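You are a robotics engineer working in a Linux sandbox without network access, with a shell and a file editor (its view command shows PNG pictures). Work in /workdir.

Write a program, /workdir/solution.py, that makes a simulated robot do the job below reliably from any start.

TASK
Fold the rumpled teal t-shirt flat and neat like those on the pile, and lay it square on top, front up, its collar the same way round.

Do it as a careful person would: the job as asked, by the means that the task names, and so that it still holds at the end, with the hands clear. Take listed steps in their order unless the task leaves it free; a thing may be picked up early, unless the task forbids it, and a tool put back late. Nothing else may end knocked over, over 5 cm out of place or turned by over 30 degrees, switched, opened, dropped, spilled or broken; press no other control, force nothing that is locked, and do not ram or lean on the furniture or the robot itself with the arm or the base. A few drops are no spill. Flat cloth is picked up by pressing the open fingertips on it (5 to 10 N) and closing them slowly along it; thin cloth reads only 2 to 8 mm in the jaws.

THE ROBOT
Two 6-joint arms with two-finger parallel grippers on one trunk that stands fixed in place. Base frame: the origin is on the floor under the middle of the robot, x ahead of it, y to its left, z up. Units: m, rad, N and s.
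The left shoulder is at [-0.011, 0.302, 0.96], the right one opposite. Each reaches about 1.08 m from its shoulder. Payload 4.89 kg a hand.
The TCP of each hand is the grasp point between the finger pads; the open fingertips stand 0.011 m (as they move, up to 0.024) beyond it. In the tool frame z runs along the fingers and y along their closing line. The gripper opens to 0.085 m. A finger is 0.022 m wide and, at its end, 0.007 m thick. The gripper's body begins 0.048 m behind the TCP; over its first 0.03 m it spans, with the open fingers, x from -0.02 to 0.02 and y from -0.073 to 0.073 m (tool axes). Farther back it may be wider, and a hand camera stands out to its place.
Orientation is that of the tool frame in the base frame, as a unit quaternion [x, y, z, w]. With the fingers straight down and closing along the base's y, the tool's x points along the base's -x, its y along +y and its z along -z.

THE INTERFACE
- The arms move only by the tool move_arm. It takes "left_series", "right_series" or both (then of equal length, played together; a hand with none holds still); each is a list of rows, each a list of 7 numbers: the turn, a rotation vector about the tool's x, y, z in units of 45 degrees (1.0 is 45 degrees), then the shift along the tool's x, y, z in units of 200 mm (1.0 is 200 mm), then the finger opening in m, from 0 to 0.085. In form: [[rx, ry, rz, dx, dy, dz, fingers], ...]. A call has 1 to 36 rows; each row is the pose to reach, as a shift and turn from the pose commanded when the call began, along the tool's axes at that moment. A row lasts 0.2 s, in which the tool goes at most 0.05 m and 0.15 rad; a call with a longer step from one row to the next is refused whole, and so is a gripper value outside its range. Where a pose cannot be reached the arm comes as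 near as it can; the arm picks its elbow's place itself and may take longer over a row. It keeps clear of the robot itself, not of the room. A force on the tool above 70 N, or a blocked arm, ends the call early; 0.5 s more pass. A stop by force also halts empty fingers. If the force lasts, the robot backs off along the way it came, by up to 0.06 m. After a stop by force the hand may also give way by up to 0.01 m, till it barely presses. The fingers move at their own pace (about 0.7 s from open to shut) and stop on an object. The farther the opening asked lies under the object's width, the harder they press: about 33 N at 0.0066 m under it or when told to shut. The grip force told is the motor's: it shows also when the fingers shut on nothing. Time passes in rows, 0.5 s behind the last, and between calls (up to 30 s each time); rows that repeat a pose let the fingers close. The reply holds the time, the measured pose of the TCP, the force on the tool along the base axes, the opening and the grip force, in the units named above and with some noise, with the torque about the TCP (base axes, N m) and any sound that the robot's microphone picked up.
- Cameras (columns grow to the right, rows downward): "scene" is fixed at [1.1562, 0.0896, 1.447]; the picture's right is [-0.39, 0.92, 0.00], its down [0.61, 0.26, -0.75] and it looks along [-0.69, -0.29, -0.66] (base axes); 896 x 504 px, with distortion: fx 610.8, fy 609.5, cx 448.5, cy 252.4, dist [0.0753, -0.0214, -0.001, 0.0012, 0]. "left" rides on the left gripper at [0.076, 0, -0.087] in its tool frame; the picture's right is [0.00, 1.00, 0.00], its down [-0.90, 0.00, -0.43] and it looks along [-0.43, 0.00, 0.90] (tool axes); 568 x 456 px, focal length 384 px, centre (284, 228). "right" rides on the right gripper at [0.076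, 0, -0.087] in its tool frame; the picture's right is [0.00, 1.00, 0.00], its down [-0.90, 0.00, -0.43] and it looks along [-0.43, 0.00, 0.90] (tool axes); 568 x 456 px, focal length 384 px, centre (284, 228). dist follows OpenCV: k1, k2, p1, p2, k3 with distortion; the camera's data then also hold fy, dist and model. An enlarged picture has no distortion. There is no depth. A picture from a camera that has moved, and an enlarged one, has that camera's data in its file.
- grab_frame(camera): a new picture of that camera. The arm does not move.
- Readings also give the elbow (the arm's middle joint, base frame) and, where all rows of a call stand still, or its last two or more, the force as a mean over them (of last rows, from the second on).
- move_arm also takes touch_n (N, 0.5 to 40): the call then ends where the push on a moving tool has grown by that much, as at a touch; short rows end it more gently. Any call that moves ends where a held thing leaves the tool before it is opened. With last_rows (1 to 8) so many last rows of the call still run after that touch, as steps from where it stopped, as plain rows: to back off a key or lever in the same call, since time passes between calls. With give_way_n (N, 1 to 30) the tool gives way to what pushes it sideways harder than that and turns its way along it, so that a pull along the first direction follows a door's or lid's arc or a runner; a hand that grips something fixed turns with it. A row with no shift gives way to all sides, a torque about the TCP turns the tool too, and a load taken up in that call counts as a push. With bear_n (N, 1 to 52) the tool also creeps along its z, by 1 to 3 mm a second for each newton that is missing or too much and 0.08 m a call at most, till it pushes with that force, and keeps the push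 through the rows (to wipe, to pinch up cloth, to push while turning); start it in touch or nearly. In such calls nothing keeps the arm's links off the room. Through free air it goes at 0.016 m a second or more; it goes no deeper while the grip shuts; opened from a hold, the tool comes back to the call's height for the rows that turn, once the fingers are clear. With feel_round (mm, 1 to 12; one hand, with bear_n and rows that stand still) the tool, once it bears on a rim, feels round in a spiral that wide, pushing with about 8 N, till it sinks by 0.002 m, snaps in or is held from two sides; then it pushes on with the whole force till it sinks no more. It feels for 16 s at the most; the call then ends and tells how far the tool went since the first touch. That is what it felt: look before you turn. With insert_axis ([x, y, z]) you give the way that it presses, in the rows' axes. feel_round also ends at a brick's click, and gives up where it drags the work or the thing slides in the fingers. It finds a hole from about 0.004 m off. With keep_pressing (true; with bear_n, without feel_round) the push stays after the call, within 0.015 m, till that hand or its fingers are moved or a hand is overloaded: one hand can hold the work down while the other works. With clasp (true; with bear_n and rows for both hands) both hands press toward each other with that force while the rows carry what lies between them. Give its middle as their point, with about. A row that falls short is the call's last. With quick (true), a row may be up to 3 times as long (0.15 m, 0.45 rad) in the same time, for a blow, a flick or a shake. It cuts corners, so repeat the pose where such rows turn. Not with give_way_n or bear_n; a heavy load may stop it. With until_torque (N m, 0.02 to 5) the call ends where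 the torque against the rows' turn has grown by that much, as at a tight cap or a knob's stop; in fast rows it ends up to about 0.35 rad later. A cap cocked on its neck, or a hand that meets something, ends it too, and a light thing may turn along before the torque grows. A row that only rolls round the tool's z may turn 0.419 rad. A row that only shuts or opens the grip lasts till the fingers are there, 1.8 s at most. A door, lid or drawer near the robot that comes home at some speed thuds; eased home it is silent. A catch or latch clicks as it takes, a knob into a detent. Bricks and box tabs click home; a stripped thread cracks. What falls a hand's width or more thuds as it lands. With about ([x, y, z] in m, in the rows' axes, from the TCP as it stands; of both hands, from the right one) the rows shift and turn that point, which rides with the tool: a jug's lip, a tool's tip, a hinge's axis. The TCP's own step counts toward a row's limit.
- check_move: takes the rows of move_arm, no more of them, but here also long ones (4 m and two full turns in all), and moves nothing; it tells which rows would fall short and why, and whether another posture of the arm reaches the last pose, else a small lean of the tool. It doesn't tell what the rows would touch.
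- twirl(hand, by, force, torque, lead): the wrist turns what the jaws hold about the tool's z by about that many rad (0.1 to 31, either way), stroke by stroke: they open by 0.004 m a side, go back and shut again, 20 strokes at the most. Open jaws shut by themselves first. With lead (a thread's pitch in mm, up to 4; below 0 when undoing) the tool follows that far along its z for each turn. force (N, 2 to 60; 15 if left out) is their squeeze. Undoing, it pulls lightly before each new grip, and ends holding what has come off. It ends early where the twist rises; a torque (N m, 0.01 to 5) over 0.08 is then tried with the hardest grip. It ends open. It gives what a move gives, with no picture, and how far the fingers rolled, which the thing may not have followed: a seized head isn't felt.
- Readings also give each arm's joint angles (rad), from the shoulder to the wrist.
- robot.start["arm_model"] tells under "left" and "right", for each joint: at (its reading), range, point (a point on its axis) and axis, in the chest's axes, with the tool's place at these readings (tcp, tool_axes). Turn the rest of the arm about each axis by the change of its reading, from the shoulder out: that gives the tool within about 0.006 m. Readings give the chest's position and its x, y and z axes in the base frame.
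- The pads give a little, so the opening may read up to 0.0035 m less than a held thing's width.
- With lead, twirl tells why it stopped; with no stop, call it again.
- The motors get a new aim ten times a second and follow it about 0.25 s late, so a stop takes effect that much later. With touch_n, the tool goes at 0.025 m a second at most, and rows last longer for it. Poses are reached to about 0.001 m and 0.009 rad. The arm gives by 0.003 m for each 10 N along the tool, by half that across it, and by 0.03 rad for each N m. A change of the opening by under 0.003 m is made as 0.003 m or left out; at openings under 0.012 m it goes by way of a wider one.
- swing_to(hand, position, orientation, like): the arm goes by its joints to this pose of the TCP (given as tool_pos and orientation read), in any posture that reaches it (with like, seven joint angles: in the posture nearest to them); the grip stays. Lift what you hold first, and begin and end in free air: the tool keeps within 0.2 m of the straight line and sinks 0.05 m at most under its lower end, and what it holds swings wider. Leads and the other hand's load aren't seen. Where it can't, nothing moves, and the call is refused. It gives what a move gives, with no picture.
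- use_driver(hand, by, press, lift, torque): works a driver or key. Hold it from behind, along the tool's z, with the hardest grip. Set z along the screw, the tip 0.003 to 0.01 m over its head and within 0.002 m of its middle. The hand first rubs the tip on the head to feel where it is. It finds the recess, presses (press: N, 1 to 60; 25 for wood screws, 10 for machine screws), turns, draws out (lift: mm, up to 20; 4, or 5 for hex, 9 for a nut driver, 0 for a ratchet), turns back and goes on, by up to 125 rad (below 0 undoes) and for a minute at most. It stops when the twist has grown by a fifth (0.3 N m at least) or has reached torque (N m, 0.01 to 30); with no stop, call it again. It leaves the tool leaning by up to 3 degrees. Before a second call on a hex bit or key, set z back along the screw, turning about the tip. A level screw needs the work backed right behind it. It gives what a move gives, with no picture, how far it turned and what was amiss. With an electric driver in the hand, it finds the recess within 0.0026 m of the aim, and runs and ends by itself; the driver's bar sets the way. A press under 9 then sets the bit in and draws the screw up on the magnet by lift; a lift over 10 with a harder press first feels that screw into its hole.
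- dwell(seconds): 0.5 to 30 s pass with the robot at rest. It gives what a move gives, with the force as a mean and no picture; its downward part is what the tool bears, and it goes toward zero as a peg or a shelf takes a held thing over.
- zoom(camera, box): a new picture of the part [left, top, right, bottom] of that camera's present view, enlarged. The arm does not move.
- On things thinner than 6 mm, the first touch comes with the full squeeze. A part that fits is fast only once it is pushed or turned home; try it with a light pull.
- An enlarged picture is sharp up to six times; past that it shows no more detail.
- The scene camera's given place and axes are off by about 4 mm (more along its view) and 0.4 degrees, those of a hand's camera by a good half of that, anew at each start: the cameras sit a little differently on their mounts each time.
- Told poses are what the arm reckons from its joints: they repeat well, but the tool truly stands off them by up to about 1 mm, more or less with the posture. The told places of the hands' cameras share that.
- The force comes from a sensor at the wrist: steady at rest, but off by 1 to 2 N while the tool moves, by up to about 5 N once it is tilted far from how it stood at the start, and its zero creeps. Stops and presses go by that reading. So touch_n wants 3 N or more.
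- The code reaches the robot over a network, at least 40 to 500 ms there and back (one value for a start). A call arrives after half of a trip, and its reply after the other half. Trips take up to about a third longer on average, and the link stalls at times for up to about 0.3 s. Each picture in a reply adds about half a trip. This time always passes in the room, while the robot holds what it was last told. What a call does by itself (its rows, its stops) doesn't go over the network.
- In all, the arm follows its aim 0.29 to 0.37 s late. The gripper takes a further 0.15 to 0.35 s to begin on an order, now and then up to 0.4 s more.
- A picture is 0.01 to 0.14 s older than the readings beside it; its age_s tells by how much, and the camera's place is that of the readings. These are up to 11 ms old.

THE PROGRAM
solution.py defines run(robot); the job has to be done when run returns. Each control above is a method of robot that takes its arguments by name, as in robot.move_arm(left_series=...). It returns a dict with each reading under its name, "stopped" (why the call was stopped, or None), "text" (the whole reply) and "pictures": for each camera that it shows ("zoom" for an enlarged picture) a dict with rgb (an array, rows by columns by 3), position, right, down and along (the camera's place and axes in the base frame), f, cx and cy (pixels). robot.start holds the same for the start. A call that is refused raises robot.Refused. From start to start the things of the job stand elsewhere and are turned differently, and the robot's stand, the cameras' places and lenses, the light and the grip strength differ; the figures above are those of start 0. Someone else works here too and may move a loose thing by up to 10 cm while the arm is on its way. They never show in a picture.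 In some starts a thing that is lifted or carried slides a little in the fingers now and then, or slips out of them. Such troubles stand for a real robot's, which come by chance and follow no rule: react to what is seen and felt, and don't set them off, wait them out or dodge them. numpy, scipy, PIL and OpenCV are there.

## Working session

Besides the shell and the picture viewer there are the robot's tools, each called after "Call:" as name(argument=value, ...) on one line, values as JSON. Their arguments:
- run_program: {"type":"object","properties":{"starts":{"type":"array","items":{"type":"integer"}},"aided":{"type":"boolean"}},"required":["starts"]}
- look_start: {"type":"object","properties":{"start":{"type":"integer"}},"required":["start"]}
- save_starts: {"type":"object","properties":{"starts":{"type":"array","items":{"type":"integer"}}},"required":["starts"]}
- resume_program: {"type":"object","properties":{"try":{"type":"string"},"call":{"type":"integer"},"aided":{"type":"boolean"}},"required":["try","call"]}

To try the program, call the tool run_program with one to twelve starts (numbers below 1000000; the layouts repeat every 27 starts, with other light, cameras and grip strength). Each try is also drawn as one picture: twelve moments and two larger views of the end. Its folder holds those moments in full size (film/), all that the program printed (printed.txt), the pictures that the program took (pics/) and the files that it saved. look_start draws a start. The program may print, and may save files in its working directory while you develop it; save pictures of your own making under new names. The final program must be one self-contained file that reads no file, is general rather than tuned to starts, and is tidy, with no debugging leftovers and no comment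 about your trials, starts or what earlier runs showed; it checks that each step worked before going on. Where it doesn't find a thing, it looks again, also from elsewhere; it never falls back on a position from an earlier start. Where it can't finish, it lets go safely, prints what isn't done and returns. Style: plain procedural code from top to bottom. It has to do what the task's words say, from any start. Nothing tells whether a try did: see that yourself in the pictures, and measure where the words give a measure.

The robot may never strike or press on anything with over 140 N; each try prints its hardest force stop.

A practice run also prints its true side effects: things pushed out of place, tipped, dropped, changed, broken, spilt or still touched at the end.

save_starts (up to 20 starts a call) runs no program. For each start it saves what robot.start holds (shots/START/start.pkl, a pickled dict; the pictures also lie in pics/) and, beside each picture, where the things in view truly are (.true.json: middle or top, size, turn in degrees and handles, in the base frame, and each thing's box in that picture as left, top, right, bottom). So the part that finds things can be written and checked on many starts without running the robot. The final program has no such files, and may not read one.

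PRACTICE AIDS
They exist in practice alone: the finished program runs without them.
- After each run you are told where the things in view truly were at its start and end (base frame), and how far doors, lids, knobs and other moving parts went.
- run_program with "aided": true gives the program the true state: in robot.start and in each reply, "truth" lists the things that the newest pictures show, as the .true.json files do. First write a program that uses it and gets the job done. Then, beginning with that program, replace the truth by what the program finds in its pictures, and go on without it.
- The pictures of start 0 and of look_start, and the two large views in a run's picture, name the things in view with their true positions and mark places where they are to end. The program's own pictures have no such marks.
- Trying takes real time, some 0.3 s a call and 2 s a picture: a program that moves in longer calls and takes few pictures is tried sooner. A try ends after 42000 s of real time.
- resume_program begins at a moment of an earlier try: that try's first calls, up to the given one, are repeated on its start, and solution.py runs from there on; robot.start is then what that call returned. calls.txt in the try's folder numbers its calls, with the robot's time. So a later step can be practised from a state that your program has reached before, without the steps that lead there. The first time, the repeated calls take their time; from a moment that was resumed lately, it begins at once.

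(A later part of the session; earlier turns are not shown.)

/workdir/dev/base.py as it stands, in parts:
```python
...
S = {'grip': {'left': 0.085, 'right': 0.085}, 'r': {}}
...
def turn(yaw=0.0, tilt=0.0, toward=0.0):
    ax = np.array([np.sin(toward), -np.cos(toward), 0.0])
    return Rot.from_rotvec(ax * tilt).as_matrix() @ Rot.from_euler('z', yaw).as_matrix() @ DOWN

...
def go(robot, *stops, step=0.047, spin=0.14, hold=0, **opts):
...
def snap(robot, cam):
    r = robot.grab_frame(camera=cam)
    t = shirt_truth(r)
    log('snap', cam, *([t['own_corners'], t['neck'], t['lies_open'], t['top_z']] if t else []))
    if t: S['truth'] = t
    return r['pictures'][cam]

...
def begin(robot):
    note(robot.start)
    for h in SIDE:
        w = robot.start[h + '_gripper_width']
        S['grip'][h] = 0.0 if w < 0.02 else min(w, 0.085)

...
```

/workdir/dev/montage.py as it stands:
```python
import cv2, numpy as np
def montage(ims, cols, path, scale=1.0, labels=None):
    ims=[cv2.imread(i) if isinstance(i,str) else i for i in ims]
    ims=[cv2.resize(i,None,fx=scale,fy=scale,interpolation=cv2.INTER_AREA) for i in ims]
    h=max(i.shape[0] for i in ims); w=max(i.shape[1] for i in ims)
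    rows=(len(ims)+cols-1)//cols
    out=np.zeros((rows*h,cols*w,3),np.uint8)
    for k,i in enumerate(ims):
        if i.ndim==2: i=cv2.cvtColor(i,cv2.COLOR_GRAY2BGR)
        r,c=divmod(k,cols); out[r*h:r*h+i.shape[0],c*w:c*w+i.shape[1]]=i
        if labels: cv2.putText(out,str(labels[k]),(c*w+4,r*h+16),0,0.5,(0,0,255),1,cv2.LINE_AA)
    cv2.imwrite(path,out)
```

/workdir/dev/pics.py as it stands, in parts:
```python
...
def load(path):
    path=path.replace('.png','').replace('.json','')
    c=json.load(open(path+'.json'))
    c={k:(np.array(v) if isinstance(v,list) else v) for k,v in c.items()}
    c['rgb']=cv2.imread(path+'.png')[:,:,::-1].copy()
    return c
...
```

View /workdir/view/a.png

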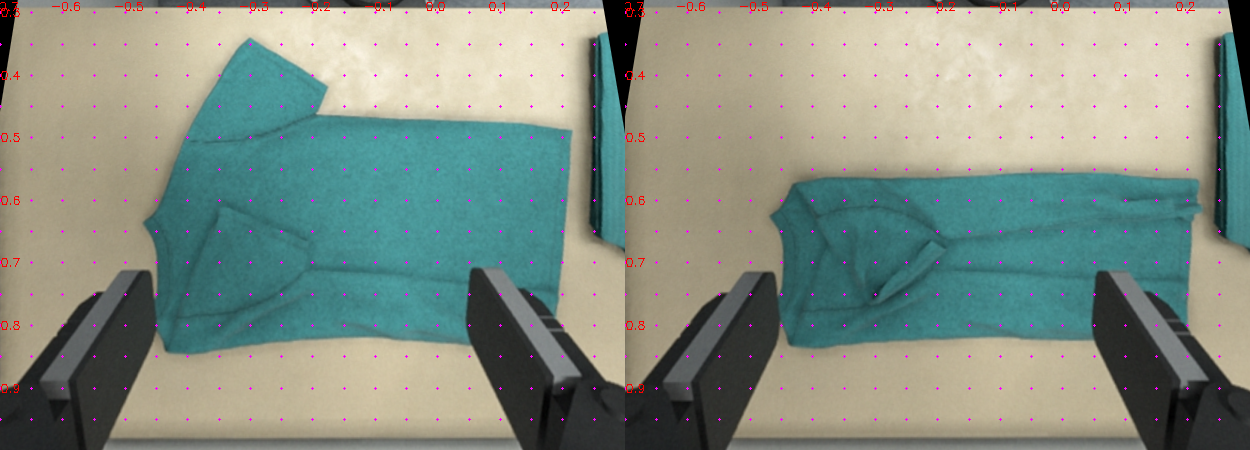

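```bash
cd /workdir && python3 -c "
import pickle,numpy as np,json,glob
np.set_printoptions(precision=3,suppress=True)
s=pickle.load(open('shots/0/start.pkl','rb'))
print(s.keys())
for h in ['left']:
    m=s['arm_model'][h]
    for k,v in m.items():
        if isinstance(v,list) and isinstance(v[0],dict):
            for j in v: print(j)
        else: print(k,v)
for i in range(27):
    th={}
    for f in glob.glob(f'shots/{i}/pics/*.true.json'):
        for t in json.load(open(f))['things']: th[t['name']]=t
    s=pickle.load(open(f'shots/{i}/start.pkl','rb'))
    print(i,s['chest position'][2],[(n[:12],(t.get('centre') or t.get('middle') or t.get('top'))[:2]) for n,t in th.items() if 'shirt' in n])
"; sed -n '/^def run/,$p' runs/005_start0/solution.py; ls runs/005_start0/pics
```

```text
dict_keys(['stopped', 'text', 'clock', 'left_tool_pos', 'left_orientation', 'left_force', 'left_torque', 'left_gripper_width', 'left_gripper_force', 'left_joint angles', 'left_elbow', 'right_tool_pos', 'right_orientation', 'right_force', 'right_torque', 'right_gripper_width', 'right_gripper_force', 'right_joint angles', 'right_elbow', 'chest position', 'chest axes', 'pictures', 'arm_model'])
at [0.53966, 0.16982, 0.0, 1.46765, 1.63799, 1.57097, 0.54053]
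range [[-2.96706, 2.96706], [-1.65806, 1.95477], [0.0, 0.0], [0.03491, 2.86234], [-1.15192, 4.76475], [-2.96706, 2.96706], [-3.05433, 3.05433]]
point [[0.06, 0.42, 0.0], [-0.0109, 0.3016, 0.0], [-0.0109, 0.3016, 0.0], [0.118, 0.3771, 0.4189], [0.4536, 0.1761, 0.3928], [0.3883, 0.0672, 0.3928], [0.4742, 0.0158, 0.2928]]
axis [[0.0, 0.0, -1.0], [0.5138, 0.8579, 0.0], [0.0, 0.0, 0.0], [0.5138, 0.8579, 0.0], [-0.5138, -0.8579, 0.0], [0.8579, -0.5138, 0.0004], [-0.0005, 0.0001, 1.0]]
slides [False, False, False, False, False, False, False]
tcp [0.4742, 0.0158, 0.1507]
tool_axes [[-1.0, -0.0009, -0.0005], [-0.0009, 1.0, -0.0001], [0.0005, -0.0001, -1.0]]
0 0.9599 [('rumpled teal', [0.845, -0.211])]
1 0.9601 [('rumpled teal', [0.752, -0.239])]
2 0.9599 [('rumpled teal', [0.654, -0.162])]
3 0.9599 [('rumpled teal', [0.518, -0.379])]
4 0.9601 [('rumpled teal', [0.655, -0.273])]
5 0.9598 [('rumpled teal', [0.82, -0.2])]
6 0.9599 [('rumpled teal', [0.776, -0.24])]
7 0.96 [('rumpled teal', [0.403, -0.271])]
8 0.96 [('rumpled teal', [0.813, -0.177])]
9 0.96 [('rumpled teal', [0.541, -0.276])]
10 0.9599 [('rumpled teal', [0.716, -0.304])]
11 0.9599 [('rumpled teal', [0.589, -0.329])]
12 0.9599 [('rumpled teal', [0.454, -0.183])]
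13 0.96 [('rumpled teal', [0.543, -0.272])]
14 0.96 [('rumpled teal', [0.652, -0.314])]
15 0.96 [('rumpled teal', [0.525, -0.324])]
16 0.96 [('rumpled teal', [0.564, -0.337])]
17 0.9601 [('rumpled teal', [0.626, -0.193])]
18 0.9599 [('rumpled teal', [0.803, -0.201])]
19 0.96 [('rumpled teal', [0.475, -0.305])]
20 0.9603 [('rumpled teal', [0.579, -0.282])]
21 0.96 [('rumpled teal', [0.798, -0.27])]
22 0.9599 [('rumpled teal', [0.805, -0.181])]
23 0.9601 [('rumpled teal', [0.797, -0.197])]
24 0.96 [('rumpled teal', [0.378, -0.287])]
25 0.96 [('rumpled teal', [0.542, -0.314])]
26 0.96 [('rumpled teal', [0.474, -0.334])]
def run(robot):
    note(robot.start)
    print('T0', time.time())
    look = turn(0, -0.25, 0)
    r = go(robot, left=([0.5, 0.36, 1.38], look, None), right=([0.5, -0.25, 1.38], look, None))
    snap(robot, 'left'); snap(robot, 'right')
    print('T1', time.time())
000_left.json
000_left.png
000_right.json
000_right.png
000_scene.json
000_scene.png
002_left.json
002_left.png
003_right.json
003_right.png
```

```bash
cd /workdir && cat > dev/run_survey.py <<'EOF'

def view_pose(x, y, z, yaw=0.0, pitch=0.0):
    R = Rot.from_euler('z', yaw).as_matrix() @ turn(0, -0.445 + pitch, 0)
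    return np.array([x, y, z]) - R @ [0.076, 0, -0.087], R, 0.085

def run(robot):
    begin(robot)
    go(robot, {'left': view_pose(0.5, 0.36, 1.48, 0, 0.2), 'right': view_pose(0.5, -0.25, 1.48, 0, 0.2)}, quick=True, hold=1)
    snap(robot, 'left'); snap(robot, 'right')
    for a in (-1, 1):
        go(robot, {'left': view_pose(0.55, 0.36, 1.38, a * np.pi / 2), 'right': view_pose(0.55, -0.25, 1.38, -a * np.pi / 2)}, quick=True, hold=1)
        snap(robot, 'left'); snap(robot, 'right')
    c = np.mean(np.array(S['truth']['own_corners'])[[0, 2]], 0)
    go(robot, {'left': view_pose(0.5, 0.36, 1.38, 0), 'right': view_pose(c[0] - 0.1, c[1], 1.1, 0, 0.3)}, quick=True, hold=1)
    snap(robot, 'right')
EOF
cat dev/base.py dev/run_survey.py > solution.py
```

```text
(no output)
```

Call:
run_program(starts=[0,1,2,3,4,5,6,7,8,9,10,11], aided=true)

```text
start 0: the program ran to its end; ended at 14 s after 11 calls; force stops 0; side effects: none; picture: runs/017_start0/film.png
truly, at the start (base frame, m): rumpled teal t-shirt middle [0.845, -0.211, 0.783], its own corners (two of the hem, then the upper outer ends) [[0.723, -0.163, 0.745], [0.872, -0.208, 0.747], [0.72, -0.288, 0.742], [0.789, -0.126, 0.741]], the middle of its top edge [0.964, -0.29, 0.746], 14% lying open
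truly, at the end (base frame, m): rumpled teal t-shirt middle [0.845, -0.211, 0.783], its own corners (two of the hem, then the upper outer ends) [[0.723, -0.163, 0.745], [0.872, -0.208, 0.747], [0.72, -0.288, 0.742], [0.789, -0.126, 0.741]], the middle of its top edge [0.964, -0.29, 0.746], 14% lying open

start 1: the program ran to its end; ended at 12 s after 11 calls; force stops 0; side effects: none; picture: runs/017_start1/film.png
truly, at the start (base frame, m): rumpled teal t-shirt middle [0.752, -0.239, 0.783], its own corners (two of the hem, then the upper outer ends) [[0.622, -0.264, 0.745], [0.773, -0.222, 0.747], [0.687, -0.371, 0.742], [0.658, -0.197, 0.741]], the middle of its top edge [0.894, -0.242, 0.746], 14% lying open
truly, at the end (base frame, m): rumpled teal t-shirt middle [0.752, -0.239, 0.783], its own corners (two of the hem, then the upper outer ends) [[0.622, -0.264, 0.745], [0.773, -0.222, 0.747], [0.687, -0.371, 0.742], [0.658, -0.197, 0.741]], the middle of its top edge [0.894, -0.242, 0.746], 14% lying open

start 2: the program ran to its end; ended at 12 s after 11 calls; force stops 0; side effects: none; picture: runs/017_start2/film.png
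truly, at the start (base frame, m): rumpled teal t-shirt middle [0.654, -0.162, 0.783], its own corners (two of the hem, then the upper outer ends) [[0.523, -0.179, 0.745], [0.676, -0.146, 0.747], [0.582, -0.289, 0.742], [0.563, -0.115, 0.741]], the middle of its top edge [0.796, -0.173, 0.746], 14% lying open
truly, at the end (base frame, m): rumpled teal t-shirt middle [0.654, -0.162, 0.783], its own corners (two of the hem, then the upper outer ends) [[0.523, -0.179, 0.745], [0.676, -0.146, 0.747], [0.582, -0.289, 0.742], [0.563, -0.115, 0.741]], the middle of its top edge [0.796, -0.173, 0.746], 14% lying open

start 3: the program ran to its end; ended at 11 s after 11 calls; force stops 0; side effects: none; picture: runs/017_start3/film.png
truly, at the start (base frame, m): rumpled teal t-shirt middle [0.518, -0.379, 0.783], its own corners (two of the hem, then the upper outer ends) [[0.389, -0.349, 0.745], [0.544, -0.372, 0.747], [0.405, -0.473, 0.742], [0.449, -0.303, 0.741]], the middle of its top edge [0.647, -0.439, 0.746], 14% lying open
truly, at the end (base frame, m): rumpled teal t-shirt middle [0.518, -0.379, 0.783], its own corners (two of the hem, then the upper outer ends) [[0.389, -0.349, 0.745], [0.544, -0.372, 0.747], [0.405, -0.473, 0.742], [0.449, -0.303, 0.741]], the middle of its top edge [0.647, -0.439, 0.746], 14% lying open

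start 4: the program ran to its end; ended at 10 s after 11 calls; force stops 0; side effects: none; picture: runs/017_start4/film.png
truly, at the start (base frame, m): rumpled teal t-shirt middle [0.655, -0.273, 0.783], its own corners (two of the hem, then the upper outer ends) [[0.524, -0.257, 0.745], [0.681, -0.264, 0.747], [0.553, -0.379, 0.742], [0.579, -0.204, 0.741]], the middle of its top edge [0.79, -0.32, 0.746], 14% lying open
truly, at the end (base frame, m): rumpled teal t-shirt middle [0.655, -0.273, 0.783], its own corners (two of the hem, then the upper outer ends) [[0.524, -0.257, 0.745], [0.681, -0.264, 0.747], [0.553, -0.379, 0.742], [0.579, -0.204, 0.741]], the middle of its top edge [0.79, -0.32, 0.746], 14% lying open

start 5: the program ran to its end; ended at 11 s after 11 calls; force stops 0; side effects: none; picture: runs/017_start5/film.png
truly, at the start (base frame, m): rumpled teal t-shirt middle [0.82, -0.2, 0.783], its own corners (two of the hem, then the upper outer ends) [[0.688, -0.201, 0.745], [0.844, -0.186, 0.747], [0.733, -0.318, 0.742], [0.735, -0.142, 0.741]], the middle of its top edge [0.959, -0.227, 0.746], 14% lying open
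truly, at the end (base frame, m): rumpled teal t-shirt middle [0.82, -0.2, 0.783], its own corners (two of the hem, then the upper outer ends) [[0.688, -0.201, 0.745], [0.844, -0.186, 0.747], [0.733, -0.318, 0.742], [0.735, -0.142, 0.741]], the middle of its top edge [0.959, -0.227, 0.746], 14% lying open

start 6: the program ran to its end; ended at 10 s after 11 calls; force stops 0; side effects: none; picture: runs/017_start6/film.png
truly, at the start (base frame, m): rumpled teal t-shirt middle [0.776, -0.24, 0.783], its own corners (two of the hem, then the upper outer ends) [[0.644, -0.253, 0.745], [0.798, -0.225, 0.747], [0.699, -0.365, 0.742], [0.686, -0.19, 0.741]], the middle of its top edge [0.917, -0.256, 0.746], 14% lying open
truly, at the end (base frame, m): rumpled teal t-shirt middle [0.776, -0.24, 0.783], its own corners (two of the hem, then the upper outer ends) [[0.644, -0.253, 0.745], [0.798, -0.225, 0.747], [0.699, -0.365, 0.742], [0.686, -0.19, 0.741]], the middle of its top edge [0.917, -0.256, 0.746], 14% lying open

start 7: the program ran to its end; ended at 12 s after 11 calls; force stops 0; side effects: none; picture: runs/017_start7/film.png
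truly, at the start (base frame, m): rumpled teal t-shirt middle [0.403, -0.271, 0.783], its own corners (two of the hem, then the upper outer ends) [[0.284, -0.215, 0.745], [0.43, -0.27, 0.747], [0.273, -0.34, 0.742], [0.352, -0.183, 0.741]], the middle of its top edge [0.516, -0.357, 0.746], 14% lying open
truly, at the end (base frame, m): rumpled teal t-shirt middle [0.403, -0.271, 0.783], its own corners (two of the hem, then the upper outer ends) [[0.284, -0.215, 0.745], [0.43, -0.27, 0.747], [0.273, -0.34, 0.742], [0.352, -0.183, 0.741]], the middle of its top edge [0.516, -0.357, 0.746], 14% lying open

start 8: the program ran to its end; ended at 9 s after 11 calls; force stops 0; side effects: none; picture: runs/017_start8/film.png
truly, at the start (base frame, m): rumpled teal t-shirt middle [0.813, -0.177, 0.783], its own corners (two of the hem, then the upper outer ends) [[0.684, -0.149, 0.745], [0.84, -0.169, 0.747], [0.702, -0.272, 0.742], [0.744, -0.101, 0.741]], the middle of its top edge [0.943, -0.235, 0.746], 14% lying open
truly, at the end (base frame, m): rumpled teal t-shirt middle [0.813, -0.177, 0.783], its own corners (two of the hem, then the upper outer ends) [[0.684, -0.149, 0.745], [0.84, -0.169, 0.747], [0.702, -0.272, 0.742], [0.744, -0.101, 0.741]], the middle of its top edge [0.943, -0.235, 0.746], 14% lying open

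start 9: the program ran to its end; ended at 13 s after 11 calls; force stops 0; side effects: none; picture: runs/017_start9/film.png
truly, at the start (base frame, m): rumpled teal t-shirt middle [0.541, -0.276, 0.783], its own corners (two of the hem, then the upper outer ends) [[0.414, -0.24, 0.745], [0.568, -0.271, 0.747], [0.424, -0.365, 0.742], [0.477, -0.197, 0.741]], the middle of its top edge [0.667, -0.343, 0.746], 14% lying open
truly, at the end (base frame, m): rumpled teal t-shirt middle [0.541, -0.276, 0.783], its own corners (two of the hem, then the upper outer ends) [[0.414, -0.24, 0.745], [0.568, -0.271, 0.747], [0.424, -0.365, 0.742], [0.477, -0.197, 0.741]], the middle of its top edge [0.667, -0.343, 0.746], 14% lying open

start 10: the program ran to its end; ended at 12 s after 11 calls; force stops 0; side effects: none; picture: runs/017_start10/film.png
truly, at the start (base frame, m): rumpled teal t-shirt middle [0.716, -0.304, 0.783], its own corners (two of the hem, then the upper outer ends) [[0.584, -0.313, 0.745], [0.739, -0.289, 0.747], [0.636, -0.427, 0.742], [0.628, -0.251, 0.741]], the middle of its top edge [0.857, -0.324, 0.746], 14% lying open
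truly, at the end (base frame, m): rumpled teal t-shirt middle [0.716, -0.304, 0.783], its own corners (two of the hem, then the upper outer ends) [[0.584, -0.313, 0.745], [0.739, -0.289, 0.747], [0.636, -0.427, 0.742], [0.628, -0.251, 0.741]], the middle of its top edge [0.857, -0.324, 0.746], 14% lying open

start 11: the program ran to its end; ended at 10 s after 11 calls; force stops 0; side effects: none; picture: runs/017_start11/film.png
truly, at the start (base frame, m): rumpled teal t-shirt middle [0.589, -0.329, 0.783], its own corners (two of the hem, then the upper outer ends) [[0.459, -0.307, 0.745], [0.615, -0.32, 0.747], [0.482, -0.43, 0.742], [0.515, -0.257, 0.741]], the middle of its top edge [0.721, -0.381, 0.746], 14% lying open
truly, at the end (base frame, m): rumpled teal t-shirt middle [0.589, -0.329, 0.783], its own corners (two of the hem, then the upper outer ends) [[0.459, -0.307, 0.745], [0.615, -0.32, 0.747], [0.482, -0.43, 0.742], [0.515, -0.257, 0.741]], the middle of its top edge [0.721, -0.381, 0.746], 14% lying open
```

```bash
cd /workdir; ls runs/017_start0/pics | grep png | tr '\n' ' '; python3 -c "
import sys; sys.path.insert(0,'dev')
from montage import *
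ims=[];lab=[]
for i in range(12):
    ims+= [f'runs/017_start{i}/pics/003_right.png',f'runs/017_start{i}/pics/002_left.png']; lab+=[i,i]
montage(ims,6,'view/a.png',0.42,lab)"
```

```text
000_left.png 000_right.png 000_scene.png 002_left.png 003_right.png 006_left.png 007_right.png 009_left.png 010_right.png 013_right.png 
```

View /workdir/view/a.png

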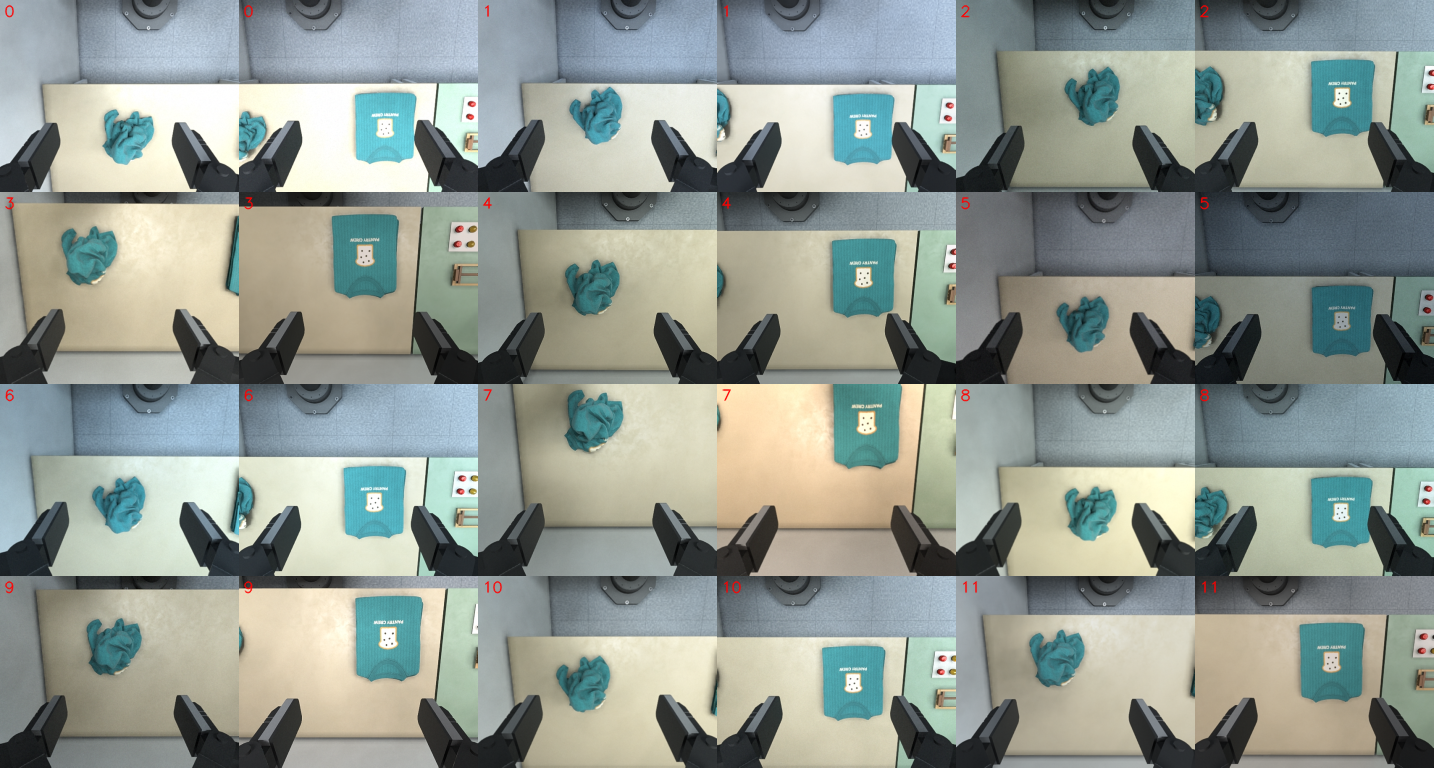

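```bash
cd /workdir && mkdir -p src && cat > src/10_head.py <<'EOF'
"""Unfold a rumpled t-shirt with two arms, fold it and lay it on the pile."""
import cv2
import numpy as np
from scipy import ndimage
from scipy.spatial.transform import Rotation

SIDE = {'left': 1, 'right': -1}
UP = np.array([0.0, 0.0, 1.0])
QUARTER = np.pi / 2
TIP = 0.022                              # shut fingertips beyond the TCP
CAMERA = np.array([0.076, 0.0, -0.087])  # hand camera in the tool frame
CAMERA_PITCH = 0.445                     # between its view and the fingers
WIDE = 0.085

READ = {}   # newest readings
GRIP = {}   # opening last asked of each hand
YAW = {}    # turn of each hand about the upright; at 0 the fingers close along y
ROOM = {}   # table: top, edge (near side), back, wall (right side)


class Trouble(Exception):
    """A step did not work out."""

EOF
cat > src/20_arms.py <<'EOF'

# ---------------------------------------------------------------- arms

def pose(hand):
    return np.array(READ[hand + '_tool_pos']), Rotation.from_quat(READ[hand + '_orientation']).as_matrix()


def fingertip(hand):
    p, axes = pose(hand)
    return p + TIP * axes[:, 2]


def heading(angle):
    return np.stack([np.cos(angle), np.sin(angle)], -1)


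def bearing(v):
    return np.arctan2(v[..., 1], v[..., 0])


def wrap(angle, period=2 * np.pi):
    return (angle + period / 2) % period - period / 2


def above(xy, height):
    return np.array([xy[0], xy[1], ROOM['top'] + height])


def arm_base(hand):
    return np.array([0.06, 0.42 * SIDE[hand], 0.0]) + READ['chest position']


def tool_axes(yaw, lean):
    """Axes of a hand turned by yaw whose fingers lean from straight down along the vector lean (rad)."""
    lean = np.atleast_2d(lean)
    tilt = Rotation.from_rotvec(np.stack([lean[:, 1], -lean[:, 0], 0 * lean[:, 0]], -1))
    spin = Rotation.from_rotvec(np.reshape(yaw, (-1, 1)) * UP)
    return tilt.as_matrix() @ spin.as_matrix() * [-1, 1, -1]


def lean_of(axes):
    return np.arccos(np.clip(-axes[2, 2], -1, 1)) * heading(bearing(axes[:, 2]))


GIRTH = np.array([0.075, 0.06, 0.06, 0.06, 0.07, 0.06, 0.045, 0.045, 0.045, 0.055, 0.055, 0.055, 0.045, 0.045, 0.035, 0.03])


def skeleton(hand, tip, axes):
    """Balls of radius GIRTH along the arm for each of the tool's axes, and how far (m) each posture is out of bounds."""
    base, along = arm_base(hand), axes[:, :, 2]
    wrist = tip - (0.242 + TIP) * along
    out = np.maximum(np.hypot(*(wrist - base)[:, :2].T), 0.14)
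    swing = bearing(wrist - base) + SIDE[hand] * np.arcsin(0.134 / out)
    ahead = np.column_stack([heading(swing), 0 * swing])
    aside = np.cross(UP, ahead)
    inward = -SIDE[hand] * aside
    link = np.cross(along, aside)
    squareness = np.linalg.norm(link, axis=1)
    knuckle = wrist - 0.1 * link / (squareness[:, None] + 1e-9)
    cuff = knuckle - 0.134 * inward
    span = np.linalg.norm(cuff - base, axis=1)
    rise = np.arctan2(cuff[:, 2] - base[2], ((cuff - base) * ahead).sum(1))
    rise += np.arccos(np.clip((0.425 ** 2 + span ** 2 - 0.392 ** 2) / (0.85 * span), -1, 1))
    upper = 0.425 * (np.cos(rise)[:, None] * ahead + np.sin(rise)[:, None] * UP)
    camera = tip - TIP * along + axes @ CAMERA
    balls = np.stack([base + 0.138 * inward + k * upper for k in np.linspace(0, 1, 5)]
                     + [cuff + k * (base + upper - cuff) for k in np.linspace(1, 0, 5)]
                     + [knuckle, wrist, wrist + 0.08 * along, wrist + 0.16 * along, tip - 0.04 * along, camera], 1)
    lowest = np.minimum.reduce([camera[:, 2] - 0.042, cuff[:, 2] - 0.09,
                                tip[2] - 0.07 * along[:, 2] - 0.065 * abs(axes[:, 2, 1]) - 0.005])
    excess = [span - 0.806, 0.24 - span, 0.3 - out, 0.3 * (0.45 - squareness), ROOM['top'] - lowest,
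              ROOM['wall'] + 0.03 - (balls[:, :, 1] - GIRTH).min(1), (balls[:, :, 0] + GIRTH).max(1) + 0.03 - ROOM['back']]
    return balls, np.maximum(excess, 0).sum(0)


def crowding(balls, other):
    """How far (m) each posture comes inside the margin round the other arm."""
    square = (balls ** 2).sum(-1)[..., None] + (other ** 2).sum(-1) - 2 * balls @ other.T
    gap = np.sqrt(np.maximum(square, 0)) - GIRTH[:, None] - GIRTH
    return np.maximum(0.03 - gap.min((1, 2)), 0)


def square_grid(half, step):
    ticks = np.arange(-half, half + step / 2, step)
    return np.stack(np.meshgrid(ticks, ticks), -1).reshape(-1, 2)


def choose_leans(aims, now):
    """Lean the hands in aims {hand: (tip, yaw, liked lean)} as little as reach, walls and the other arm allow.

    now holds (tip, axes) of both hands before; returns the same after, and how far it stays out of bounds.
    """
    new = {hand: (aims[hand][0] if hand in aims else tip, axes) for hand, (tip, axes) in now.items()}
    balls = {hand: skeleton(hand, tip, axes[None])[0][0] for hand, (tip, axes) in new.items()}
    faults = {}
    for grid in square_grid(1.2, 0.2), square_grid(0.3, 0.075), square_grid(0.06, 0.02):
        for hand, (tip, yaw, liked) in aims.items():
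            leans = np.vstack([lean_of(new[hand][1]) + grid, liked])
            axes = tool_axes(yaw, leans)
            mine, fault = skeleton(hand, tip, axes)
            fault += crowding(mine, balls['left' if hand == 'right' else 'right'])
            best = np.argmin(((leans - liked) ** 2).sum(1) + 100 * fault)
            new[hand], balls[hand], faults[hand] = (tip, axes[best]), mine[best], fault[best]
    return new, max(faults.values())


def play(robot, stops, quick=False, settle=0, **options):
    """Move through stops, each {hand: (fingertip, axes)}, with the openings in GRIP. Returns why it stopped, or None."""
    step, spin = (0.125, 0.4) if quick else (0.046, 0.14)
    now = {hand: pose(hand) for hand in stops[0]}
    path = {hand: [] for hand in now}
    for stop in stops:
        new = {hand: (tip - TIP * axes[:, 2], axes) for hand, (tip, axes) in stop.items()}
        shift = {hand: new[hand][0] - now[hand][0] for hand in now}
        twist = {hand: Rotation.from_matrix(now[hand][1].T @ new[hand][1]).as_rotvec() for hand in now}
        count = int(max(max(np.linalg.norm(shift[hand]) / step, np.linalg.norm(twist[hand]) / spin) for hand in now)) + 1
        for hand, (p, axes) in now.items():
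            path[hand] += [(p + k * shift[hand], axes @ Rotation.from_rotvec(k * twist[hand]).as_matrix())
                           for k in np.arange(1, count + 1) / count]
        now = new
    for poses in path.values():
        poses += poses[-1:] * settle
    for first in range(0, len(poses), 36):
        series = {}
        for hand, poses in path.items():
            start, frame = pose(hand)
            series[hand + '_series'] = [np.r_[Rotation.from_matrix(frame.T @ axes).as_rotvec() / (np.pi / 4),
                                              frame.T @ (p - start) / 0.2, GRIP[hand]].tolist()
                                        for p, axes in poses[first:first + 36]]
        READ.update(robot.move_arm(**series, quick=quick, **options))
        log_move(series, path, first, quick, options)  #dev
        if READ['stopped']:
            return READ['stopped']
    return None


def plan(waypoints):
    """Stops for waypoints, each {hand: (fingertip[, yaw[, liked lean]])}, with stops between them every 15 cm."""
    now = {hand: (fingertip(hand), pose(hand)[1]) for hand in SIDE}
    last = {hand: (now[hand][0], YAW[hand], lean_of(now[hand][1])) for hand in waypoints[0]}
    stops = []
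    for waypoint in waypoints:
        aims = {hand: (np.asarray(aim[0], float), aim[1] if len(aim) > 1 else last[hand][1],
                       np.asarray(aim[2] if len(aim) > 2 else (0, 0), float)) for hand, aim in waypoint.items()}
        count = int(max(max(np.linalg.norm(aims[hand][0] - last[hand][0]) / 0.245,
                            abs(aims[hand][1] - last[hand][1]) / 1.15) for hand in aims)) + 1
        for k in np.arange(1, count + 1) / count:
            now, fault = choose_leans({hand: tuple(a + k * (b - a) for a, b in zip(last[hand], aims[hand])) for hand in aims}, now)
            if fault > 0.004: log('   strained', {h: now[h][0] for h in aims}, round(fault, 3))  #dev
            stops.append({hand: now[hand] for hand in aims})
        last = aims
    YAW.update({hand: aim[1] for hand, aim in last.items()})
    return stops


def carry(robot, *waypoints, **options):
    stopped = play(robot, plan(waypoints), **options)
    if stopped:
        raise Trouble(stopped)


def set_fingers(robot, hands, opening):
    GRIP.update(dict.fromkeys(hands, opening))
    play(robot, [{hand: (fingertip(hand), pose(hand)[1]) for hand in hands}])

EOF
cat > dev/devlog.py <<'EOF'

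import time, os, pickle
np.set_printoptions(precision=3, suppress=True, linewidth=200, legacy='1.25')
T0 = time.time()

def log(*a):
    with open('log.txt', 'a') as f:
        print('[%5.0f %6.1f]' % (time.time() - T0, READ.get('clock', 0)), *a, file=f)

def log_move(series, path, first, quick, options):
    r = READ
    log('move', len(next(iter(series.values()))), 'q' if quick else '', options or '', (r['stopped'] or '')[:90],
        *[f"{h[0]} {fingertip(h)} ln{lean_of(pose(h)[1]).round(2)} off {np.linalg.norm(path[h][first:first+36][-1][0]-r[h + '_tool_pos']):.3f} F{r[h + '_force']} w{r[h + '_gripper_width']} g{r[h + '_gripper_force']}" for h in path],
        [l[:150] for l in r['text'].split('\n') if not l.startswith(('left_', 'right_', 'chest', 'clock', 'left joints', 'right joints', 'stopped', 'stops so'))] or '')

TRUTH = {}
def log_truth(r, tag=''):
    for t in r.get('truth') or []:
        if 'own_corners' in t:
            TRUTH.update(t)
            log('truth', tag, t['own_corners'], t['neck'], t['lies_open'], t['top_z'])

def variant(tag):
    os.makedirs('/tmp/variants', exist_ok=True)
    for k in range(100):
        try:
            os.mkdir(f'/tmp/variants/{tag}_{k}')
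            log('variant', k, time.time())
            return k
        except FileExistsError:
            pass
EOF
cat > dev/xlib.py <<'EOF'

def snap(robot, cam):
    r = robot.grab_frame(camera=cam)
    log_truth(r, cam)
    return r['pictures'][cam]

def begin(robot):
    READ.update(robot.start)
    ROOM.update(wall=-0.70, edge=0.30, back=1.0, top=0.74)
    for h in SIDE:
        w = robot.start[h + '_gripper_width']
        GRIP[h] = 0.0 if w < 0.02 else min(w, 0.085)
        axes = pose(h)[1]
        YAW[h] = bearing(-(tool_axes(0, lean_of(axes))[0].T @ axes)[:, 0] * [-1, 1, 1])

def xpinch(robot, spots, opening=0.04, lift=0.0, slack=0.6, roll=None):
    aims = {}
    for h, (xy, yaw) in spots.items():
        tip = above(xy, lift + 0.0025)
        Y, T = [v.ravel() for v in np.meshgrid(yaw + np.linspace(-slack, slack, 13), np.radians(np.arange(-44, 45, 2.0)))]
        L = T[:, None] * heading(Y)
        st = skeleton(h, tip, tool_axes(Y, L))[1]
        k = np.argmin(T ** 2 + (Y - yaw) ** 2 + 100 * st)
        aims[h] = (tip + 0.009 * abs(np.sin(T[k])) * UP, Y[k], L[k] + (roll[h] if roll else 0))
        GRIP[h] = opening
    stops = plan([{h: (p + 0.12 * UP, y, l) for h, (p, y, l) in aims.items()}])
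    stops += [{h: (p + dz * UP, tool_axes(y, l)[0]) for h, (p, y, l) in aims.items()} for dz in (0.04, 0.015, 0.004, 0)]
    play(robot, stops, quick=True)
    GRIP.update(dict.fromkeys(aims, 0.0))
    play(robot, [{h: (p + 0.001 * UP, a) for h, (p, a) in stops[-1].items()}])

def xlook(robot, xy, side=None):
    GRIP.update(left=WIDE, right=WIDE)
    l = np.array([xy[0], xy[1], 1.12])
    r = np.array([xy[0] - 0.03, max(xy[1] - 0.40, -0.42), 0.86])
    carry(robot, {h: (fingertip(h) + 0.12 * UP,) for h in SIDE}, {'left': (l, 0, (-0.35, 0)), 'right': (r, QUARTER, (0, 0.8))}, quick=True, settle=1)
    snap(robot, 'left'); snap(robot, 'right')

def xfold(robot, a, d, end=0.015, k=0.8, quick=False):
    n = np.array([d[1], -d[0], 0]) / np.hypot(*d)
    P = {h: fingertip(h) for h in SIDE}
    D = {h: (P[h] - [*a, 0]) @ n for h in SIDE}
    carry(robot, *[{h: (P[h] + D[h] * (np.cos(t) - 1) * n + (k * abs(D[h]) * np.sin(t) + end * min(1, t)) * UP,) for h in SIDE} for t in np.linspace(0, np.pi, 9)[1:]], quick=quick)
EOF
cat > dev/t1.py <<'EOF'
exec(open('src/10_head.py').read()+open('src/20_arms.py').read()+open('dev/devlog.py').read())
READ['chest position']=[0,0,0.96]; ROOM.update(wall=-0.70, edge=0.30, back=1.0, top=0.74)
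def sk(h,p,yaw,l):
    a=tool_axes(yaw,np.array(l,float)); return skeleton(h,np.array(p)+TIP*a[0][:,2],a)
for pl,pr,t in [([0.411,0.507,0.875],[0.404,0.269,0.874],0.47),([0.39,0.504,0.858],[0.39,0.268,0.858],0.5),([0.36,0.504,0.82],[0.36,0.268,0.82],0.6)]:
  for tl in (0.0,0.2,t):
    L=sk('left',pl,-QUARTER,(tl,0)); R=sk('right',pr,-QUARTER,(t,0))
    print(tl,L[1],R[1],crowding(L[0],R[0][0]))
print(sk('left',[0.4744,0.016,1.111],0,(0,0)))
now={'left':(np.array([.4,.3,1.]),tool_axes(0,[0.,0])[0]),'right':(np.array([.4,-.3,1.]),tool_axes(0,[0.,0])[0])}
t=time.time()
for x in (0.25,0.3,0.37,0.45):
    n,f=choose_leans({'left':(np.array([x,.504,.8]),-QUARTER,np.zeros(2)),'right':(np.array([x,.268,.8]),-QUARTER,np.zeros(2))},now)
    print(x,[lean_of(n[h][1]) for h in n],f)
print((time.time()-t)/4)
EOF
python3 dev/t1.py
```

```text
0.0 [0.] [0.] [0.]
0.2 [0.009] [0.] [0.]
0.47 [0.124] [0.] [0.]
0.0 [0.] [0.] [0.]
0.2 [0.043] [0.] [0.004]
0.5 [0.188] [0.] [0.019]
0.0 [0.032] [0.] [0.054]
0.2 [0.12] [0.] [0.056]
0.6 [0.307] [0.] [0.036]
(array([[[-0.011,  0.302,  0.96 ],
        [ 0.005,  0.292,  1.065],
        [ 0.02 ,  0.283,  1.169],
        [ 0.035,  0.274,  1.274],
        [ 0.051,  0.265,  1.379],
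        [ 0.122,  0.383,  1.379],
        [ 0.206,  0.333,  1.372],
        [ 0.29 ,  0.283,  1.366],
        [ 0.373,  0.233,  1.359],
        [ 0.457,  0.182,  1.353],
        [ 0.389,  0.067,  1.353],
        [ 0.474,  0.016,  1.353],
        [ 0.474,  0.016,  1.273],
        [ 0.474,  0.016,  1.193],
        [ 0.474,  0.016,  1.129],
        [ 0.398,  0.016,  1.198]]]), array([0.]))
0.25 [array([ 0.105, -0.81 ]), array([-0.295,  0.305])] 0.0
0.3 [array([-0.1 , -0.44]), array([-0.065, -0.   ])] 0.0
0.37 [array([-0.075, -0.01 ]), array([-0., -0.])] 0.0
0.45 [array([-0., -0.]), array([-0., -0.])] 0.0
0.0037493109703063965
```

```bash
cd /workdir && sed -i 's/return np.maximum(0.03 - gap/return np.maximum(0.035 - gap/' src/20_arms.py && cat > dev/mk.sh <<'EOF'
#!/bin/bash
# mk.sh experiment-file
cd /workdir; cat src/10_head.py src/20_arms.py dev/devlog.py dev/xlib.py $1 > solution.py
EOF
chmod +x dev/mk.sh; cat > dev/x.py <<'EOF'

def run(robot):
    begin(robot)
    v = variant('f1')
    if v == 0:
        xpinch(robot, {'left': ([0.592, -0.412], 0), 'right': ([0.828, -0.432], 0)}, slack=0.8)
    else:
        xpinch(robot, {'left': ([0.582, -0.408], -QUARTER), 'right': ([0.838, -0.428], QUARTER)}, slack=0.8)
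    xfold(robot, [0, -0.107], [1, 0], end=0.03, k=[0.8, 0.6][v], quick=v == 1)
    snap(robot, 'scene')
    set_fingers(robot, SIDE, 0.04)
    carry(robot, {h: (fingertip(h) + [0, 0.06, -0.005],) for h in SIDE})
    xlook(robot, [0.71, 0.08])
EOF
dev/mk.sh dev/x.py
```

```text
(no output)
```

Call:
resume_program(try="runs/014_start3", call=42, aided=true)

```text
start 3: the program crashed; ended at 105 s after 3 calls; force stops 0; side effects: shirt is still touched; picture: runs/018_start3/film.png
truly, at the start (base frame, m): rumpled teal t-shirt middle [0.518, -0.379, 0.783], its own corners (two of the hem, then the upper outer ends) [[0.389, -0.349, 0.745], [0.544, -0.372, 0.747], [0.405, -0.473, 0.742], [0.449, -0.303, 0.741]], the middle of its top edge [0.647, -0.439, 0.746], 14% lying open
truly, at the end (base frame, m): rumpled teal t-shirt middle [0.692, -0.154, 0.753], its own corners (two of the hem, then the upper outer ends) [[0.612, 0.211, 0.762], [0.737, 0.193, 0.755], [0.618, -0.336, 0.774], [0.743, -0.322, 0.762]], the middle of its top edge [0.685, -0.447, 0.784], 50% lying open
Traceback (most recent call last):
  File "solution.py", line 271, in run
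    xfold(robot, [0, -0.107], [1, 0], end=0.03, k=[0.8, 0.6][v], quick=v == 1)
    ~~~~~^^^^^^^^^^^^^^^^^^^^^^^^^^^^^^^^^^^^^^^^^^^^^^^^^^^^^^^^^^^^^^^^^^^^^
  File "solution.py", line 262, in xfold
    carry(robot, *[{h: (P[h] + D[h] * (np.cos(t) - 1) * n + (k * abs(D[h]) * np.sin(t) + end * min(1, t)) * UP,) for h in SIDE} for t in np.linspace(0, np.pi, 9)[1:]], quick=quick)
    ~~~~~^^^^^^^^^^^^^^^^^^^^^^^^^^^^^^^^^^^^^^^^^^^^^^^^^^^^^^^^^^^^^^^^^^^^^^^^^^^^^^^^^^^^^^^^^^^^^^^^^^^^^^^^^^^^^^^^^^^^^^^^^^^^^^^^^^^^^^^^^^^^^^^^^^^^^^^^^^^^^^^^^^^^^^^^^^^
  File "solution.py", line 182, in carry
    raise Trouble(stopped)
<run_path>.Trouble: stopped in row 3 (right hand): the held thing left the tool; the commanded pose is now the measured one
```

Call:
resume_program(try="runs/014_start3", call=42, aided=true)

```text
start 3: the program ran to its end; ended at 113 s after 9 calls; force stops 0; side effects: none; picture: runs/019_start3/film.png
truly, at the start (base frame, m): rumpled teal t-shirt middle [0.518, -0.379, 0.783], its own corners (two of the hem, then the upper outer ends) [[0.389, -0.349, 0.745], [0.544, -0.372, 0.747], [0.405, -0.473, 0.742], [0.449, -0.303, 0.741]], the middle of its top edge [0.647, -0.439, 0.746], 14% lying open
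truly, at the end (base frame, m): rumpled teal t-shirt middle [0.698, 0.106, 0.753], its own corners (two of the hem, then the upper outer ends) [[0.612, 0.221, 0.749], [0.727, 0.207, 0.747], [0.642, 0.19, 0.758], [0.698, 0.132, 0.745]], the middle of its top edge [0.725, 0.238, 0.752], 27% lying open
```

```bash
cd /workdir && cat > dev/last.py <<'EOF'
import sys,glob,os; sys.path.insert(0,'/workdir/dev')
from montage import *
# last.py nruns cols scale
n=int(sys.argv[1]); ims=[]; lab=[]
for d in sorted(glob.glob('/workdir/runs/*'))[-n:]:
    print(d); os.system(f'cut -c1-260 {d}/log.txt | tail -{sys.argv[4] if len(sys.argv)>4 else 30}')
    for f in sorted(glob.glob(d+'/pics/*.png'))[1:]:
        a=cv2.imread(f); ims.append(cv2.resize(a,(568,a.shape[0]*568//a.shape[1]),interpolation=cv2.INTER_AREA)); lab.append(d.split('/')[-1][:3]+' '+f.split('/')[-1][:-4])
montage(ims,int(sys.argv[2]),'/workdir/view/a.png',float(sys.argv[3]),lab)
EOF
python3 dev/last.py 2 3 0.85
```

```text
[  120   98.8] variant 0 1798970647.3062086
[  135  101.9] move 10 q   l [ 0.593 -0.412  0.748] ln[ 0.44 -0.12] off 0.002 F[-0.5, -0.6, 2.3] w0.0399 g0.3 r [ 0.825 -0.432  0.744] ln[-0.  0.] off 0.003 F[-1.7, 0.3, 7.3] w0.0405 g0.6 
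[  162  103.7] move 1    l [ 0.592 -0.412  0.749] ln[ 0.44 -0.11] off 0.002 F[0.4, 0.3, 6.3] w0.0036 g9.7 r [ 0.828 -0.431  0.745] ln[ 0.   -0.01] off 0.002 F[-1.1, 2.0, 8.4] w0.0 g27.1 
[  179  105.2] move 24   stopped in row 3 (right hand): the held thing left the tool; the commanded pose is now the l [ 0.592 -0.39   0.844] ln[ 0.18 -0.2 ] off 0.586 F[0.8, 0.1, 0.0] w0.0036 g9.5 r [ 0.828 -0.409  0.844] ln[-0.  0.] off 0.624 F[0.1, 0.3, -0.3
[    0   98.8] variant 1 1798970768.0774071
[   10  101.9] move 10 q   l [ 0.583 -0.409  0.747] ln[ 0.04 -0.28] off 0.003 F[-0.1, -0.3, 3.1] w0.0399 g0.2 r [ 0.835 -0.428  0.743] ln[-0.  0.] off 0.003 F[-0.2, -0.3, 4.7] w0.0399 g0.3 
[   30  103.6] move 1    l [ 0.583 -0.408  0.748] ln[ 0.05 -0.28] off 0.003 F[1.7, -0.9, 6.8] w0.0036 g36.2 r [ 0.837 -0.428  0.745] ln[-0.  0.] off 0.001 F[-4.0, 0.7, 7.6] w0.0032 g36.6 
[   63  106.2] move 8 q   l [0.586 0.194 0.776] ln[-0.01  0.  ] off 0.004 F[0.7, -0.6, 0.9] w0.0036 g36.5 r [0.837 0.214 0.77 ] ln[0.26 0.26] off 0.005 F[-1.3, -0.9, 0.5] w0.0032 g36.3 
[   66  106.2] truth scene [[0.613, 0.221, 0.747], [0.728, 0.208, 0.746], [0.642, 0.188, 0.757], [0.698, 0.132, 0.745]] [0.72, 0.178, 0.768] 0.24 0.793
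[   85  108.2] move 1    l [0.586 0.194 0.776] ln[-0.01  0.  ] off 0.000 F[0.1, -0.2, 0.7] w0.0405 g0.0 r [0.838 0.214 0.769] ln[0.27 0.25] off 0.000 F[0.0, 0.1, -0.1] w0.0399 g0.1 
[   98  109.4] move 2    l [0.586 0.253 0.77 ] ln[-0.01 -0.  ] off 0.001 F[0.2, -2.1, 1.1] w0.0405 g0.1 r [0.837 0.274 0.765] ln[0.41 0.4 ] off 0.000 F[-0.1, -0.4, 0.0] w0.0399 g0.0 
[  117  112.0] move 8 q   l [0.709 0.08  1.12 ] ln[-0.25 -0.07] off 0.001 F[-0.8, -1.0, 1.1] w0.0852 g0.0 r [ 0.678 -0.32   0.859] ln[0.01 0.8 ] off 0.002 F[0.7, -0.2, -0.6] w0.0848 g0.1 
[  118  112.0] truth left [[0.612, 0.221, 0.749], [0.727, 0.207, 0.747], [0.642, 0.19, 0.758], [0.698, 0.132, 0.745]] [0.725, 0.238, 0.752] 0.27 0.791
[  119  112.0] truth right [[0.612, 0.221, 0.749], [0.727, 0.207, 0.747], [0.642, 0.19, 0.758], [0.698, 0.132, 0.745]] [0.725, 0.238, 0.752] 0.27 0.791
/workdir/runs/018_start3
/workdir/runs/019_start3
```

View /workdir/view/a.png

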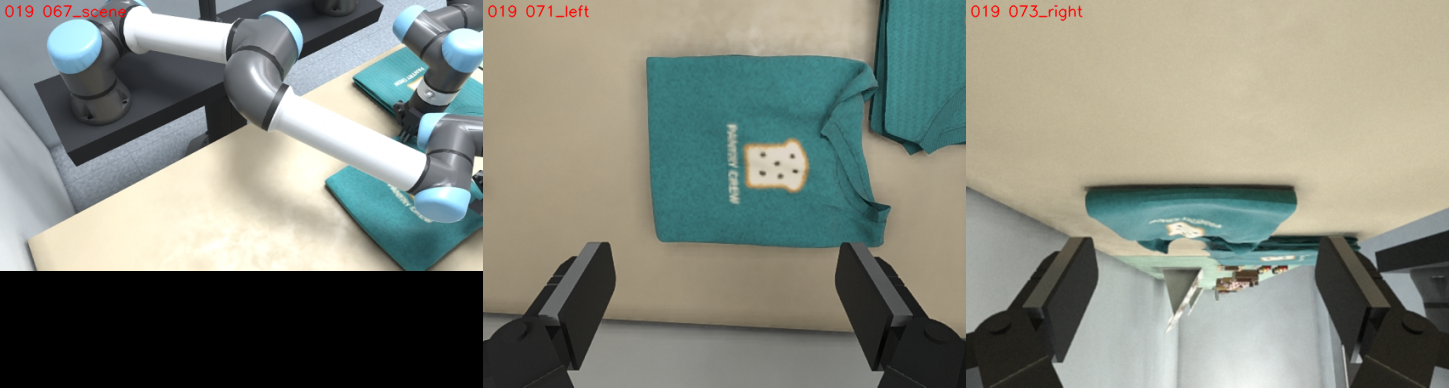

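```bash
cd /workdir && cat > dev/x.py <<'EOF'

def run(robot):
    begin(robot)
    v = variant('f2')
    q = -np.pi / 2; zp = 0.779; y = 0.386 - 0.2 * (v == 2)
    w = 0.119
    def at(x, y, z, a, t=0):
        d = w * np.array([np.cos(a), np.sin(a), 0])
        return {'left': (np.array([x, y, z]) - d, a + Y0['left'], (t, 0)), 'right': (np.array([x, y, z]) + d, a + Y0['right'], (t, 0))}
    if v != 1:
        xpinch(robot, {'left': ([0.59, -0.125], 0), 'right': ([0.824, -0.127], 0)}, opening=0.05, lift=0.001, slack=0.1)
        Y0 = dict(YAW)
        carry(robot, at(0.706, -0.14, 0.82, 0), at(0.706, -0.25, 1.0, 0), at(0.706, -0.3, 1.12, 0), at(0.68, -0.1, 1.18, q / 2), at(0.70, y, 1.17, q),
              at(0.705, y, zp + 0.33, q), at(0.52, y, zp + 0.2, q, 0.2), at(0.40, y, zp + 0.08, q, 0.4), at(0.36, y, zp + 0.025, q, 0.5))
        set_fingers(robot, SIDE, 0.04)
        carry(robot, at(0.33, y, zp + 0.035, q, 0.5))
    else:
        w = 0.122
        xpinch(robot, {'left': ([0.582, -0.385], -QUARTER), 'right': ([0.835, -0.385], QUARTER)}, opening=0.055, lift=0.0, slack=0.2)
        Y0 = dict(YAW)
        carry(robot, at(0.706, -0.38, 0.82, 0), at(0.706, -0.3, 1.0, 0), at(0.68, -0.2, 1.1, 0), at(0.55, 0.1, 1.13, q * 0.8), at(0.36, y, 1.12, q),
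              at(0.35, y, zp + 0.27, q), at(0.50, y, zp + 0.14, q, -0.2), at(0.58, y, zp + 0.06, q, -0.4), at(0.61, y, zp + 0.025, q, -0.5))
        set_fingers(robot, SIDE, 0.04)
    xlook(robot, [0.52, y])
    if v == 2:
        xpinch(robot, {'left': ([0.52, y + 0.125], 0)}, opening=0.06, lift=0.039, slack=0.1)
        p = fingertip('left')
        carry(robot, {'left': (p + [0, 0.01, 0.012],)}, {'left': (p + [0, 0.2, 0.012],)})
        set_fingers(robot, ['left'], 0.05)
        xlook(robot, [0.52, 0.386])
EOF
dev/mk.sh dev/x.py
```

```text
(no output)
```

Call:
resume_program(try="runs/014_start3", call=48, aided=true)

```text
start 3: the program ran to its end; ended at 139 s after 9 calls; force stops 0; side effects: none; picture: runs/020_start3/film.png
truly, at the start (base frame, m): rumpled teal t-shirt middle [0.518, -0.379, 0.783], its own corners (two of the hem, then the upper outer ends) [[0.389, -0.349, 0.745], [0.544, -0.372, 0.747], [0.405, -0.473, 0.742], [0.449, -0.303, 0.741]], the middle of its top edge [0.647, -0.439, 0.746], 14% lying open
truly, at the end (base frame, m): rumpled teal t-shirt middle [0.502, 0.391, 0.792], its own corners (two of the hem, then the upper outer ends) [[0.653, 0.522, 0.788], [0.645, 0.285, 0.785], [0.58, 0.431, 0.795], [0.558, 0.35, 0.785]], the middle of its top edge [0.687, 0.376, 0.781], 29% lying open; folded teal t-shirt middle [0.513, 0.386, 0.769], turned -89.0 degrees; folded teal t-shirt middle [0.531, 0.391, 0.749], turned -91.0 degrees
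```

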